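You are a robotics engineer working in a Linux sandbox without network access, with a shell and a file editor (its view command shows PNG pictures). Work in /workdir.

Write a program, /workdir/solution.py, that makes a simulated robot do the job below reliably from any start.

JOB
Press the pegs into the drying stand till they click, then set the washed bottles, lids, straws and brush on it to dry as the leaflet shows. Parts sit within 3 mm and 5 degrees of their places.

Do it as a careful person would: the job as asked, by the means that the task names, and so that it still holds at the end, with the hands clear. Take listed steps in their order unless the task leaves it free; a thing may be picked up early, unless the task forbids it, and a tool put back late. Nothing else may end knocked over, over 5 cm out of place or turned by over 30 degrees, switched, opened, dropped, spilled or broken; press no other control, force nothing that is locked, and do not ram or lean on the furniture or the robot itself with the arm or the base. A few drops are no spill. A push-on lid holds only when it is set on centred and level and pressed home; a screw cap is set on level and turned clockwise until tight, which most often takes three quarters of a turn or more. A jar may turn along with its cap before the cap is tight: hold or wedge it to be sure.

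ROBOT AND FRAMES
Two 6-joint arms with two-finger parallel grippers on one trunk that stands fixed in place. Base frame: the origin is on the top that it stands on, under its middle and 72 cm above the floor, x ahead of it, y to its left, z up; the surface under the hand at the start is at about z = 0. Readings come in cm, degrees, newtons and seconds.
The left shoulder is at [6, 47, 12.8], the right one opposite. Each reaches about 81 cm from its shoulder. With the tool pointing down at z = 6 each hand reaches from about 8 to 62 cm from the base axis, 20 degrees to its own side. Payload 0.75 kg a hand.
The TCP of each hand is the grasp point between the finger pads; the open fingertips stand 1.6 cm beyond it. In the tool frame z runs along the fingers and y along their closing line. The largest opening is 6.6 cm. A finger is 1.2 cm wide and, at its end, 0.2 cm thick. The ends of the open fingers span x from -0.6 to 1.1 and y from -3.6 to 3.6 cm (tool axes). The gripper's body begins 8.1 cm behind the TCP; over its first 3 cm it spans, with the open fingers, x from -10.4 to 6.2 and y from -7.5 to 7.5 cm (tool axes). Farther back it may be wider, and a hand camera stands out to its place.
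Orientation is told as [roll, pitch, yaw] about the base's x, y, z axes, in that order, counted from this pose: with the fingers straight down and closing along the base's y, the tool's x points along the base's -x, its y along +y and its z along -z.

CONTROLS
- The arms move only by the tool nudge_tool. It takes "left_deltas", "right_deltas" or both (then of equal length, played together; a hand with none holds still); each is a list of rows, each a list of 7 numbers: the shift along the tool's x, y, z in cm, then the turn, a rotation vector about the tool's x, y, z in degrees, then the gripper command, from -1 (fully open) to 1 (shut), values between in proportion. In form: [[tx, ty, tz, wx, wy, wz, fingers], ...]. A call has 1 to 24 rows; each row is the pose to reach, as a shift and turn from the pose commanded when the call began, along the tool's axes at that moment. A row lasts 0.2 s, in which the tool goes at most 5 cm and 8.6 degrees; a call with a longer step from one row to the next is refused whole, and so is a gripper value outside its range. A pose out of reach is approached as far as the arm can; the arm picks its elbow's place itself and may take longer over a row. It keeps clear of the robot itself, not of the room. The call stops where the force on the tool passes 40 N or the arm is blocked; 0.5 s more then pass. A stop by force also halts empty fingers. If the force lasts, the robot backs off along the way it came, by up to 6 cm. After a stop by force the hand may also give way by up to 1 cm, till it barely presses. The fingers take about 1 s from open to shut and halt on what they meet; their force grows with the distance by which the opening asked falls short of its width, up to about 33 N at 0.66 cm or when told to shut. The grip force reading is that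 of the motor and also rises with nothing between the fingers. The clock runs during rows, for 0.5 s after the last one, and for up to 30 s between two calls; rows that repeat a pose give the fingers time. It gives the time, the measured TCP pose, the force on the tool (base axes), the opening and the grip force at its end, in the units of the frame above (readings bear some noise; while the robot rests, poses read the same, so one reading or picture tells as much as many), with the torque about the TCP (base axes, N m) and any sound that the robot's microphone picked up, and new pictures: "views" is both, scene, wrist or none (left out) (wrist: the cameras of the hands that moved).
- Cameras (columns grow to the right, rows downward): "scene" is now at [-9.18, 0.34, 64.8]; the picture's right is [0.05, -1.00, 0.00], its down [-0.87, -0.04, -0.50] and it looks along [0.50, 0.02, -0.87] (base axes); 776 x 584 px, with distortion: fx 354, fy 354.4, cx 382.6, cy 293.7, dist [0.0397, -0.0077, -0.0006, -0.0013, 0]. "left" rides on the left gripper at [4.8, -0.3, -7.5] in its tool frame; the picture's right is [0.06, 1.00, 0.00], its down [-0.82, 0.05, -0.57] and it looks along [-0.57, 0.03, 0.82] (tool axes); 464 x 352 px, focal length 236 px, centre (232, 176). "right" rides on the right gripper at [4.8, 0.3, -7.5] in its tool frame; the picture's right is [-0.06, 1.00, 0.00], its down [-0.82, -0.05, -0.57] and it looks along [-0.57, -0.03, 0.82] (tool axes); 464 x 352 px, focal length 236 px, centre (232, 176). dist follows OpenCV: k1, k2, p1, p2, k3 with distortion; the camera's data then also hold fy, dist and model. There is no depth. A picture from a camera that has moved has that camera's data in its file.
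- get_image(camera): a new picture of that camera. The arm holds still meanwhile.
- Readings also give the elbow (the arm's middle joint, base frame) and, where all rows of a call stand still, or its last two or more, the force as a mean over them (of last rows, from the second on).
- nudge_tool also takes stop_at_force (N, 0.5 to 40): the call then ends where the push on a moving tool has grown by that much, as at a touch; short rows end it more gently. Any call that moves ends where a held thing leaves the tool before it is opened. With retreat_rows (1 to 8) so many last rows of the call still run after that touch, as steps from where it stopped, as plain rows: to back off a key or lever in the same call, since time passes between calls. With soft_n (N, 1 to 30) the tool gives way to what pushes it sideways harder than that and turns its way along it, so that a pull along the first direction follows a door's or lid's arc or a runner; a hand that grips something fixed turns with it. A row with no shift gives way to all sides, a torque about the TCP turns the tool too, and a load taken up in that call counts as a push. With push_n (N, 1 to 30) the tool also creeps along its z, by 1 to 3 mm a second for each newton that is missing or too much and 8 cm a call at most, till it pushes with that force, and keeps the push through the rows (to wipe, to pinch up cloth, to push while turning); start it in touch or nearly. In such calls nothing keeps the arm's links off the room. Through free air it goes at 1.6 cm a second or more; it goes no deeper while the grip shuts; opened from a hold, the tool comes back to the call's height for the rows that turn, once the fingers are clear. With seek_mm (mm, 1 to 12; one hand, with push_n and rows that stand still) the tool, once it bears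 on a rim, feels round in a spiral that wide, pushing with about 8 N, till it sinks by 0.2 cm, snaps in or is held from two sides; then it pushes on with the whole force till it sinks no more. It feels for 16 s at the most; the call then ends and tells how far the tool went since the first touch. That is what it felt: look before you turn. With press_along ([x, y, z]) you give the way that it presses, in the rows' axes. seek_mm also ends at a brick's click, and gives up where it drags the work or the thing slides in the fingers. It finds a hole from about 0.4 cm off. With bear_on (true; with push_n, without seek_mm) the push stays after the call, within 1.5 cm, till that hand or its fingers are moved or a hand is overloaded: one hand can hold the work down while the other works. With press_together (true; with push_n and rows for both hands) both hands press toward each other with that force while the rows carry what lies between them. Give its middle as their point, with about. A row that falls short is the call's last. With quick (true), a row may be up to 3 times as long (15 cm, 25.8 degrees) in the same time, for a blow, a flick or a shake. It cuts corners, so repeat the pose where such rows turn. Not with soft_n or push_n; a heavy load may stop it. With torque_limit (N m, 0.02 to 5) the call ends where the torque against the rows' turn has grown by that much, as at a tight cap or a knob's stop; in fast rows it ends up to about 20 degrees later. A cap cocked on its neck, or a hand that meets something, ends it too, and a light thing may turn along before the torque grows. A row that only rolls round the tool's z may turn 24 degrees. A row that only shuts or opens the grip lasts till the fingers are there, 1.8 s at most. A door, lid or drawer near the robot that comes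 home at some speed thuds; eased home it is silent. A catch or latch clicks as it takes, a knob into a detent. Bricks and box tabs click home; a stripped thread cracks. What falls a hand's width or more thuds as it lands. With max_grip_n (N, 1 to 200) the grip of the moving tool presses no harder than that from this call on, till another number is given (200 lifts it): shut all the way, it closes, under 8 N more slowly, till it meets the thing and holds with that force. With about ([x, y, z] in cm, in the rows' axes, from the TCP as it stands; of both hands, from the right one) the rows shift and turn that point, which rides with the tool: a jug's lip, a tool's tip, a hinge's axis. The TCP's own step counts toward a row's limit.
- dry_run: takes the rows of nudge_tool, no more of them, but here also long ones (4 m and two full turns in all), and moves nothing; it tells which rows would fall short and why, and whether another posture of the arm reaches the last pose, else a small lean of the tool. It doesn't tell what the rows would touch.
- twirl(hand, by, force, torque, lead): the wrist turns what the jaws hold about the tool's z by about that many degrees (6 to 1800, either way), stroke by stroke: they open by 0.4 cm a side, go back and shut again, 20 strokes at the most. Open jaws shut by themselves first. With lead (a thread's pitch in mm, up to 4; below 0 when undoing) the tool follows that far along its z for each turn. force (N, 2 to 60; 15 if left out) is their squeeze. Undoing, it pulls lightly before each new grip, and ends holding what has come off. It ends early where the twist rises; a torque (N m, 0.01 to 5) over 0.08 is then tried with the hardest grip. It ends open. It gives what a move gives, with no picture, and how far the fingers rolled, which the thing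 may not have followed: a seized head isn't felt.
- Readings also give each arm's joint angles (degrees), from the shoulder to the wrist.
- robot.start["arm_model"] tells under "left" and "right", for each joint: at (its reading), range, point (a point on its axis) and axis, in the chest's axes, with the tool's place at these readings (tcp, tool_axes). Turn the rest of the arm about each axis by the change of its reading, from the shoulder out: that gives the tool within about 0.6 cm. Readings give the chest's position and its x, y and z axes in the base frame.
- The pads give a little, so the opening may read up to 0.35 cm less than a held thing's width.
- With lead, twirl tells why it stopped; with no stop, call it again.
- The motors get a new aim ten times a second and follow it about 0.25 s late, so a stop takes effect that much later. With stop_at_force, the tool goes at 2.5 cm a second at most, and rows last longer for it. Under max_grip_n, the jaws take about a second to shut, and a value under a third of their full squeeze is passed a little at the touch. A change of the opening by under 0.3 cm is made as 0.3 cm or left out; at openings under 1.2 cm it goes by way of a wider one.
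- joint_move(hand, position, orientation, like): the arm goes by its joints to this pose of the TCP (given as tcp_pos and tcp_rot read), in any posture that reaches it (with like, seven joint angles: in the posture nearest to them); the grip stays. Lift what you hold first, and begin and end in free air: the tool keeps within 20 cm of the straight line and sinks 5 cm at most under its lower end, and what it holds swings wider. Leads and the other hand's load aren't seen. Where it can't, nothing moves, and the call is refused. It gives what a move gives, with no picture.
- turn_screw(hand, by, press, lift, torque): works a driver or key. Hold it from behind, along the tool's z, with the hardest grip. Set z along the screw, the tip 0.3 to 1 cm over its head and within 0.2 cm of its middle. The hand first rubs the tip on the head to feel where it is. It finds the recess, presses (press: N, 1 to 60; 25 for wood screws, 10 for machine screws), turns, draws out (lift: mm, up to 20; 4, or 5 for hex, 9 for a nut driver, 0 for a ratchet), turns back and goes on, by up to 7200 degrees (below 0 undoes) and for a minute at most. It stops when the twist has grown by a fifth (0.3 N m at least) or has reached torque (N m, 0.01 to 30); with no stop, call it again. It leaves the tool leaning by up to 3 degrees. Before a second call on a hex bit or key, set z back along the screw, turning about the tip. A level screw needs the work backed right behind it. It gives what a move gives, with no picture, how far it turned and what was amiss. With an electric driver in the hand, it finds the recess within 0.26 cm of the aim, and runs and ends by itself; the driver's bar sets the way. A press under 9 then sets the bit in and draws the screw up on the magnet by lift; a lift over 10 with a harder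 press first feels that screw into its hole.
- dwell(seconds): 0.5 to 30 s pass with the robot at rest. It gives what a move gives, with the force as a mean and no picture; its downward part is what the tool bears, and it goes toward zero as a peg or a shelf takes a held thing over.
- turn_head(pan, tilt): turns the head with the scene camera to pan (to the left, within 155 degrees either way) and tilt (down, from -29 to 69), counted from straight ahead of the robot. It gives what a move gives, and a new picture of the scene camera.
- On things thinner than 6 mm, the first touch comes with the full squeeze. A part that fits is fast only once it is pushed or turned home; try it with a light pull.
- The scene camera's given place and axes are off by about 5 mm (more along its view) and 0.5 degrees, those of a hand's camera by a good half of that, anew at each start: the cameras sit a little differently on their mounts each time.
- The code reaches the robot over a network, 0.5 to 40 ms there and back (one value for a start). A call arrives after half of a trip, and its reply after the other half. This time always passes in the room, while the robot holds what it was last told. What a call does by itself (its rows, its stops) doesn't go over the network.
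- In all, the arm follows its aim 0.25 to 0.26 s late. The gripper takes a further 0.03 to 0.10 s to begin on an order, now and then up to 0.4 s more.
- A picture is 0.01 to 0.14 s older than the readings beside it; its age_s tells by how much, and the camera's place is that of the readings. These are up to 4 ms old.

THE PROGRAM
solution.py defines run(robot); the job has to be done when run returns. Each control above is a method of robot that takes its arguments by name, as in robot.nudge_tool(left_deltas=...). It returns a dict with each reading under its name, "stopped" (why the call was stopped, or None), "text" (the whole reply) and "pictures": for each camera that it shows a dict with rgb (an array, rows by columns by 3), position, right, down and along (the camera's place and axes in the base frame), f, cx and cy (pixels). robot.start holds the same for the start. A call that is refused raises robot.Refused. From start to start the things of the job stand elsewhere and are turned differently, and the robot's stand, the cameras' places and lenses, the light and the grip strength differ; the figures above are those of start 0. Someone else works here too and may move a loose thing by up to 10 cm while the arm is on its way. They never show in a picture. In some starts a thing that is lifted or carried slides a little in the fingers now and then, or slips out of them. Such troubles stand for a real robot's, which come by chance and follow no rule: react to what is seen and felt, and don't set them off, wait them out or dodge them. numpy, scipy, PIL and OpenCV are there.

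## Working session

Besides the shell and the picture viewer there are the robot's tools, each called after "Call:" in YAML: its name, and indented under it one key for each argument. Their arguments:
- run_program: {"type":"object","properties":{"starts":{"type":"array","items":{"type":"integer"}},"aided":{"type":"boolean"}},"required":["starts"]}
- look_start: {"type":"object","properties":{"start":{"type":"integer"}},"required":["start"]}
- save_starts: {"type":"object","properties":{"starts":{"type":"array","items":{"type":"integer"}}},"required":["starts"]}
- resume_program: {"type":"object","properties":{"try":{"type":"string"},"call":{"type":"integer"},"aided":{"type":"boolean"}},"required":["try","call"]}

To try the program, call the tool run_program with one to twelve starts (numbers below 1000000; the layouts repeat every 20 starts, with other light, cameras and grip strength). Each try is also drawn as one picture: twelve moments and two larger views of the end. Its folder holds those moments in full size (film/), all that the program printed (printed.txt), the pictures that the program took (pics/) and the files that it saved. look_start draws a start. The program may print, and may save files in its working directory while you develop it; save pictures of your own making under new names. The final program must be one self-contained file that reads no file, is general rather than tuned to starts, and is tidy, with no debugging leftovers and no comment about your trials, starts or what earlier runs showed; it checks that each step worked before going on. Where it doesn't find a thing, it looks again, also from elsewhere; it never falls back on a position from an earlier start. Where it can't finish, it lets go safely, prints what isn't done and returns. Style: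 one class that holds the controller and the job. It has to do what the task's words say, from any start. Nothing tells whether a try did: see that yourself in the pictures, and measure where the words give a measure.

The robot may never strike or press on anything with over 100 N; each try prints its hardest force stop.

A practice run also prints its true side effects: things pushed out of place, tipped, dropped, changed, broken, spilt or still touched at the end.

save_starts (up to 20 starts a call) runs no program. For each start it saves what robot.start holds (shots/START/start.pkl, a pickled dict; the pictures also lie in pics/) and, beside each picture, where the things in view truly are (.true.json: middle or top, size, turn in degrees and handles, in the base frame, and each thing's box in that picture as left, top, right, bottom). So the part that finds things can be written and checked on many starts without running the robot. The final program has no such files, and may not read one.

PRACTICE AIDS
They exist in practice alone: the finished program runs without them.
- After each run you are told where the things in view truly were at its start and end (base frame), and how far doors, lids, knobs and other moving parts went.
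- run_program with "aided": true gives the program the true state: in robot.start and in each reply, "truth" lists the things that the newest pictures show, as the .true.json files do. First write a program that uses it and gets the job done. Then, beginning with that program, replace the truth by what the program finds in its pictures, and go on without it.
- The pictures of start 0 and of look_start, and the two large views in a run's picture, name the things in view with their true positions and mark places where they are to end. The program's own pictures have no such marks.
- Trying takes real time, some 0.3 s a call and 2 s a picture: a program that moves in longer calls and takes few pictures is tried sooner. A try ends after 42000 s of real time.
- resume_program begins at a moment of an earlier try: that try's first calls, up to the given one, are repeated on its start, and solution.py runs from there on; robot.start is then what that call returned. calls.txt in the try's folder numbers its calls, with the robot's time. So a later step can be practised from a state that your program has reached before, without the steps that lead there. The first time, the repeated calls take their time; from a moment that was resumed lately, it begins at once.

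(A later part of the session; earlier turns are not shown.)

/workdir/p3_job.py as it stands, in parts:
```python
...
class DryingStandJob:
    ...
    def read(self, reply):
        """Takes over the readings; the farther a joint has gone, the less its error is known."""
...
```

View /workdir/v/a.png

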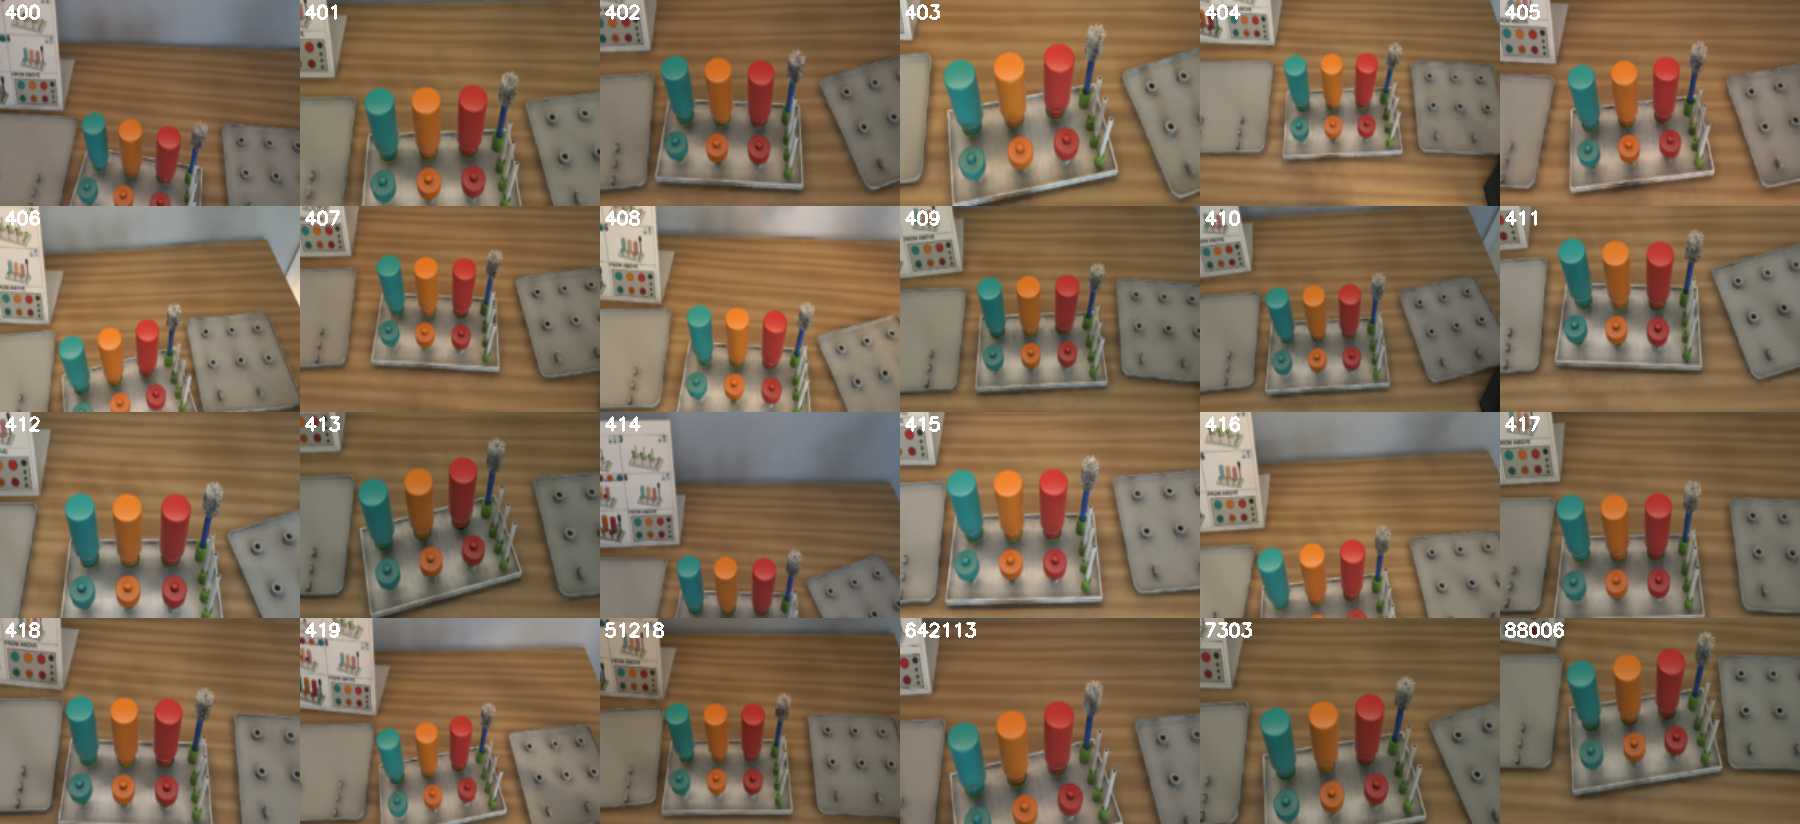

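```bash
cd /workdir; python3 - <<'E'
import glob,cv2,numpy as np,os,re
def scenes(r): return sorted(glob.glob(f'runs/{r}/pics/*_scene.png'))
def num(f): return int(os.path.basename(f).split('_')[0])
print([num(f) for f in scenes('028_start417') if 280<num(f)<330]); print(open('runs/028_start417/calls.txt').read().split('\n')[286:300])
# red lid / orange lid positions on the tray over time
rows=[]
def crop(f,box=(0,150,560,430)):
    im=cv2.imread(f)[box[1]:box[3],box[0]:box[2]].copy();cv2.putText(im,f.split('start')[1].replace('/pics/',' ').replace('_scene.png',''),(4,18),0,.6,(255,255,255),2);return cv2.resize(im,(448,224))
for r in ('027_start404','028_start413','028_start416'):
    S=scenes(r);n=len(S)
    print(r,[num(f) for f in S[int(n*.58):int(n*.78)]])
    rows.append(np.hstack([crop(S[int(n*k)]) for k in (.06,.60,.645,.68)]))
S=[f for f in scenes('028_start417') if 285<num(f)<325]
rows.append(np.hstack([crop(f,(150,130,710,410)) for f in S[:4]]))
cv2.imwrite('v/a.png',np.vstack(rows))
E
```

```text
[283, 285, 291, 292, 300, 302, 309, 314, 317, 325, 327]
['287 601.8 s nudge_tool', '288 602.5 s nudge_tool', '289 604.6 s nudge_tool', '290 606.8 s nudge_tool', '291 608.5 s nudge_tool', '292 609.3 s joint_move', '293 610.0 s joint_move', '294 612.0 s dwell', '295 612.7 s nudge_tool', '296 617.7 s nudge_tool', '297 622.0 s nudge_tool', '298 627.1 s nudge_tool', '299 632.0 s nudge_tool', '300 632.8 s nudge_tool']
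027_start404 [397, 399, 403, 406, 408, 414, 415, 423, 425, 429, 432, 434, 443, 451, 452, 459, 463, 468, 471, 478, 480, 484, 487, 489, 492, 497, 498, 507, 509, 513, 516, 518, 521, 526, 527, 537, 539]
028_start413 [429, 432, 434, 437, 445, 446, 452, 456, 461, 464, 471, 473, 477, 480, 482, 485, 490, 491, 499, 501, 505, 509, 511, 517, 525, 526, 536, 538, 542, 545, 547, 550, 555, 556, 565, 567, 571, 574, 576, 582, 587]
028_start416 [427, 428, 438, 440, 444, 447, 449, 455, 463, 464, 471, 473, 477, 480, 482, 485, 490, 491, 499, 503, 507, 510, 518, 520, 524, 527, 529, 532, 537, 538, 548, 550, 554, 557, 559, 562, 576, 577, 586]
```

View /workdir/v/a.png

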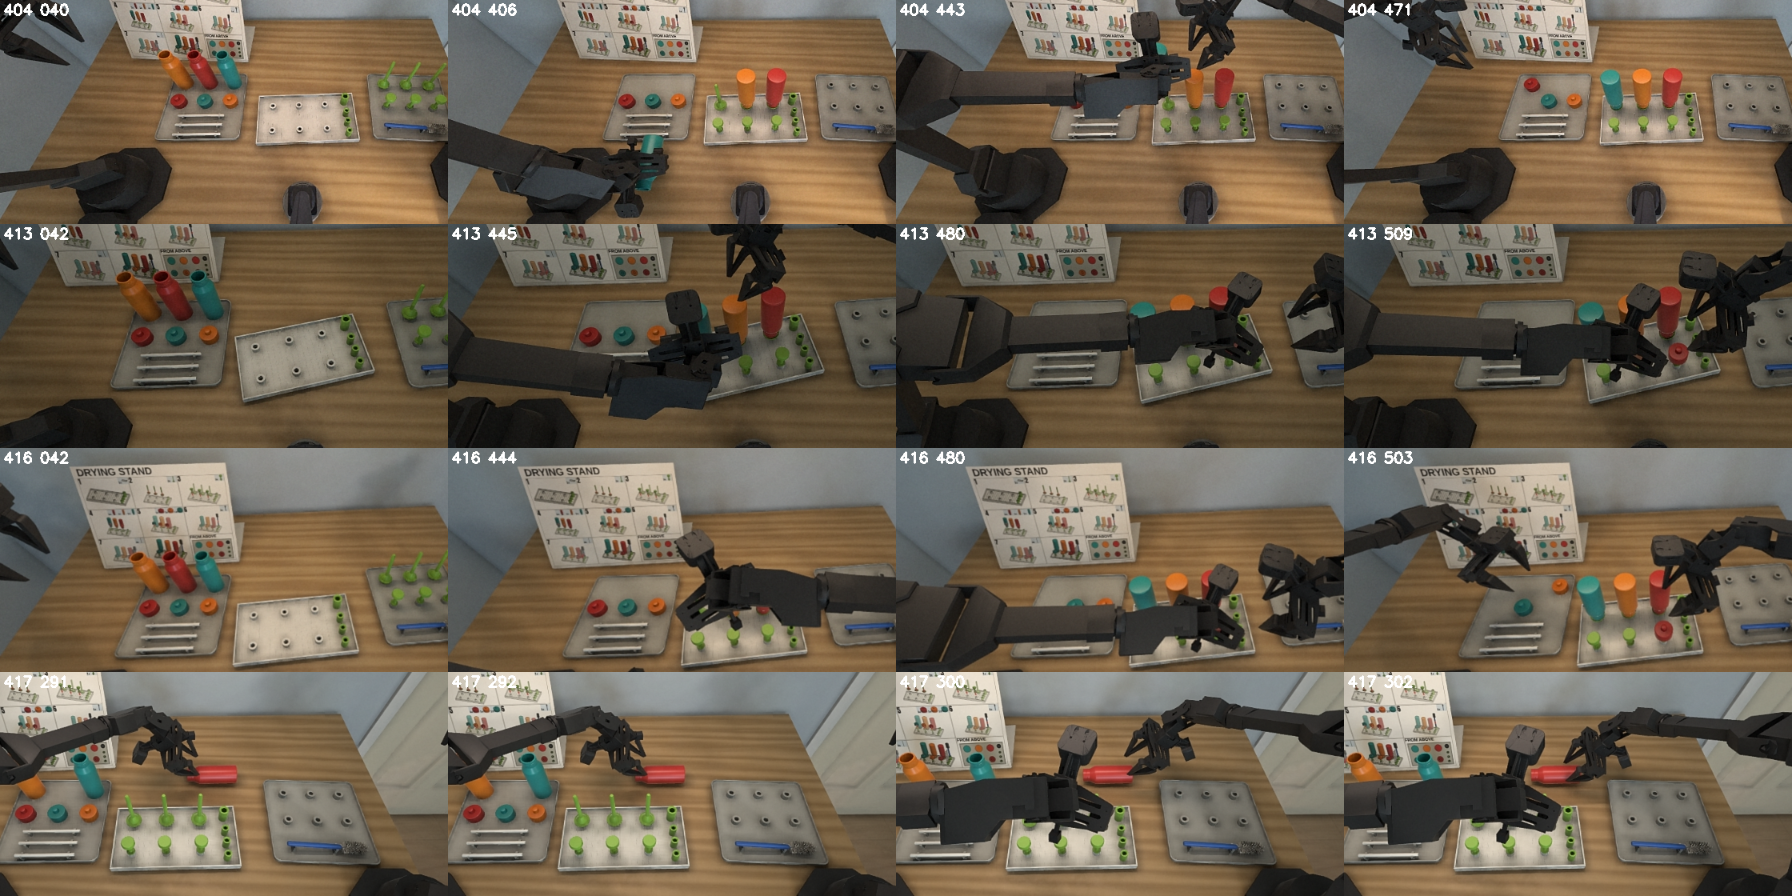

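```bash
cd /workdir; python3 - <<'E'
import glob,cv2,numpy as np,os,re
def crop(r,n,box):
    f=f'runs/{r}/pics/{n:03d}_scene.png'
    im=cv2.imread(f)[box[1]:box[3],box[0]:box[2]].copy();cv2.putText(im,f'{r[9:]} {n}',(4,18),0,.6,(255,255,255),2);return cv2.resize(im,(448,224))
a=[crop('028_start413',n,(0,150,560,430)) for n in (456,461,464,471)]
b=[crop('028_start417',n,(150,130,710,410)) for n in (302,309,314,317)]
c=[crop('028_start417',n,(150,130,710,410)) for n in (325,327)]+[crop('027_start404',n,(0,150,560,430)) for n in (459,463)]
cv2.imwrite('v/a.png',np.vstack([np.hstack(x) for x in(a,b,c)]))
E
ls runs/028_start417/pics | grep "^\(29\|30\|31\).*png" | tr '\n' ' '
```

```text
291_left.png 291_scene.png 292_left.png 292_right.png 292_scene.png 300_right.png 300_scene.png 302_right.png 302_scene.png 309_left.png 309_right.png 309_scene.png 314_left.png 314_right.png 314_scene.png 317_right.png 317_scene.png 
```

View /workdir/v/a.png

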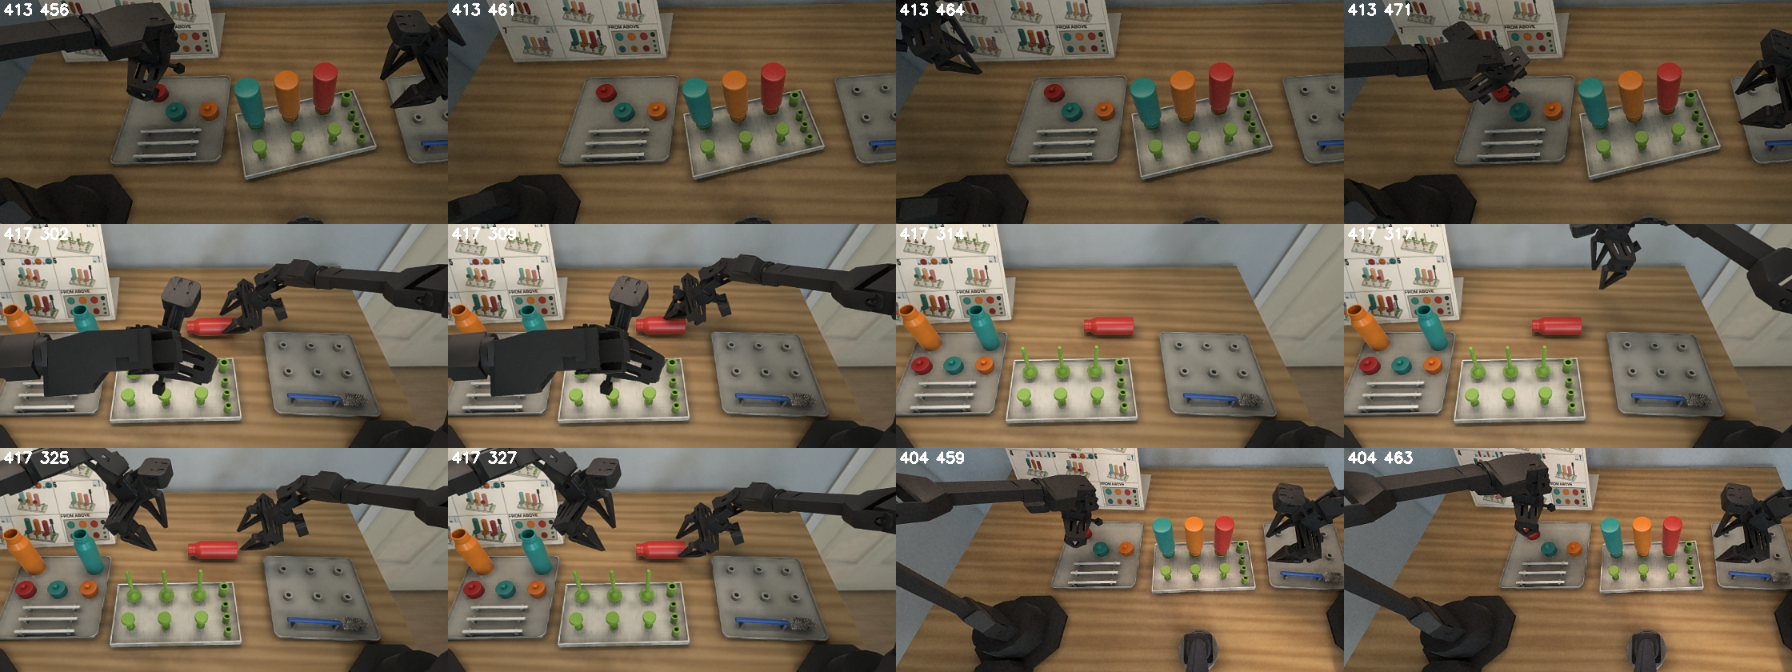

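```bash
cd /workdir; cmp solution.py runs/028_start417/solution.py && cmp solution.py runs/027_start400/solution.py && echo "identical to the file that was tried"; grep -c "^class " solution.py; grep -n "print(" solution.py; grep -n -i "trial\|start [0-9]\|debug\|todo\|earlier run" solution.py; wc -l solution.py
```

```text
identical to the file that was tried
1
1663:                print(f'Again: {trouble}')
1718:            print(f'Setback: {trouble}')
1797:        print('Not done:', ', '.join(left) or 'the last check')
1801 solution.py
```

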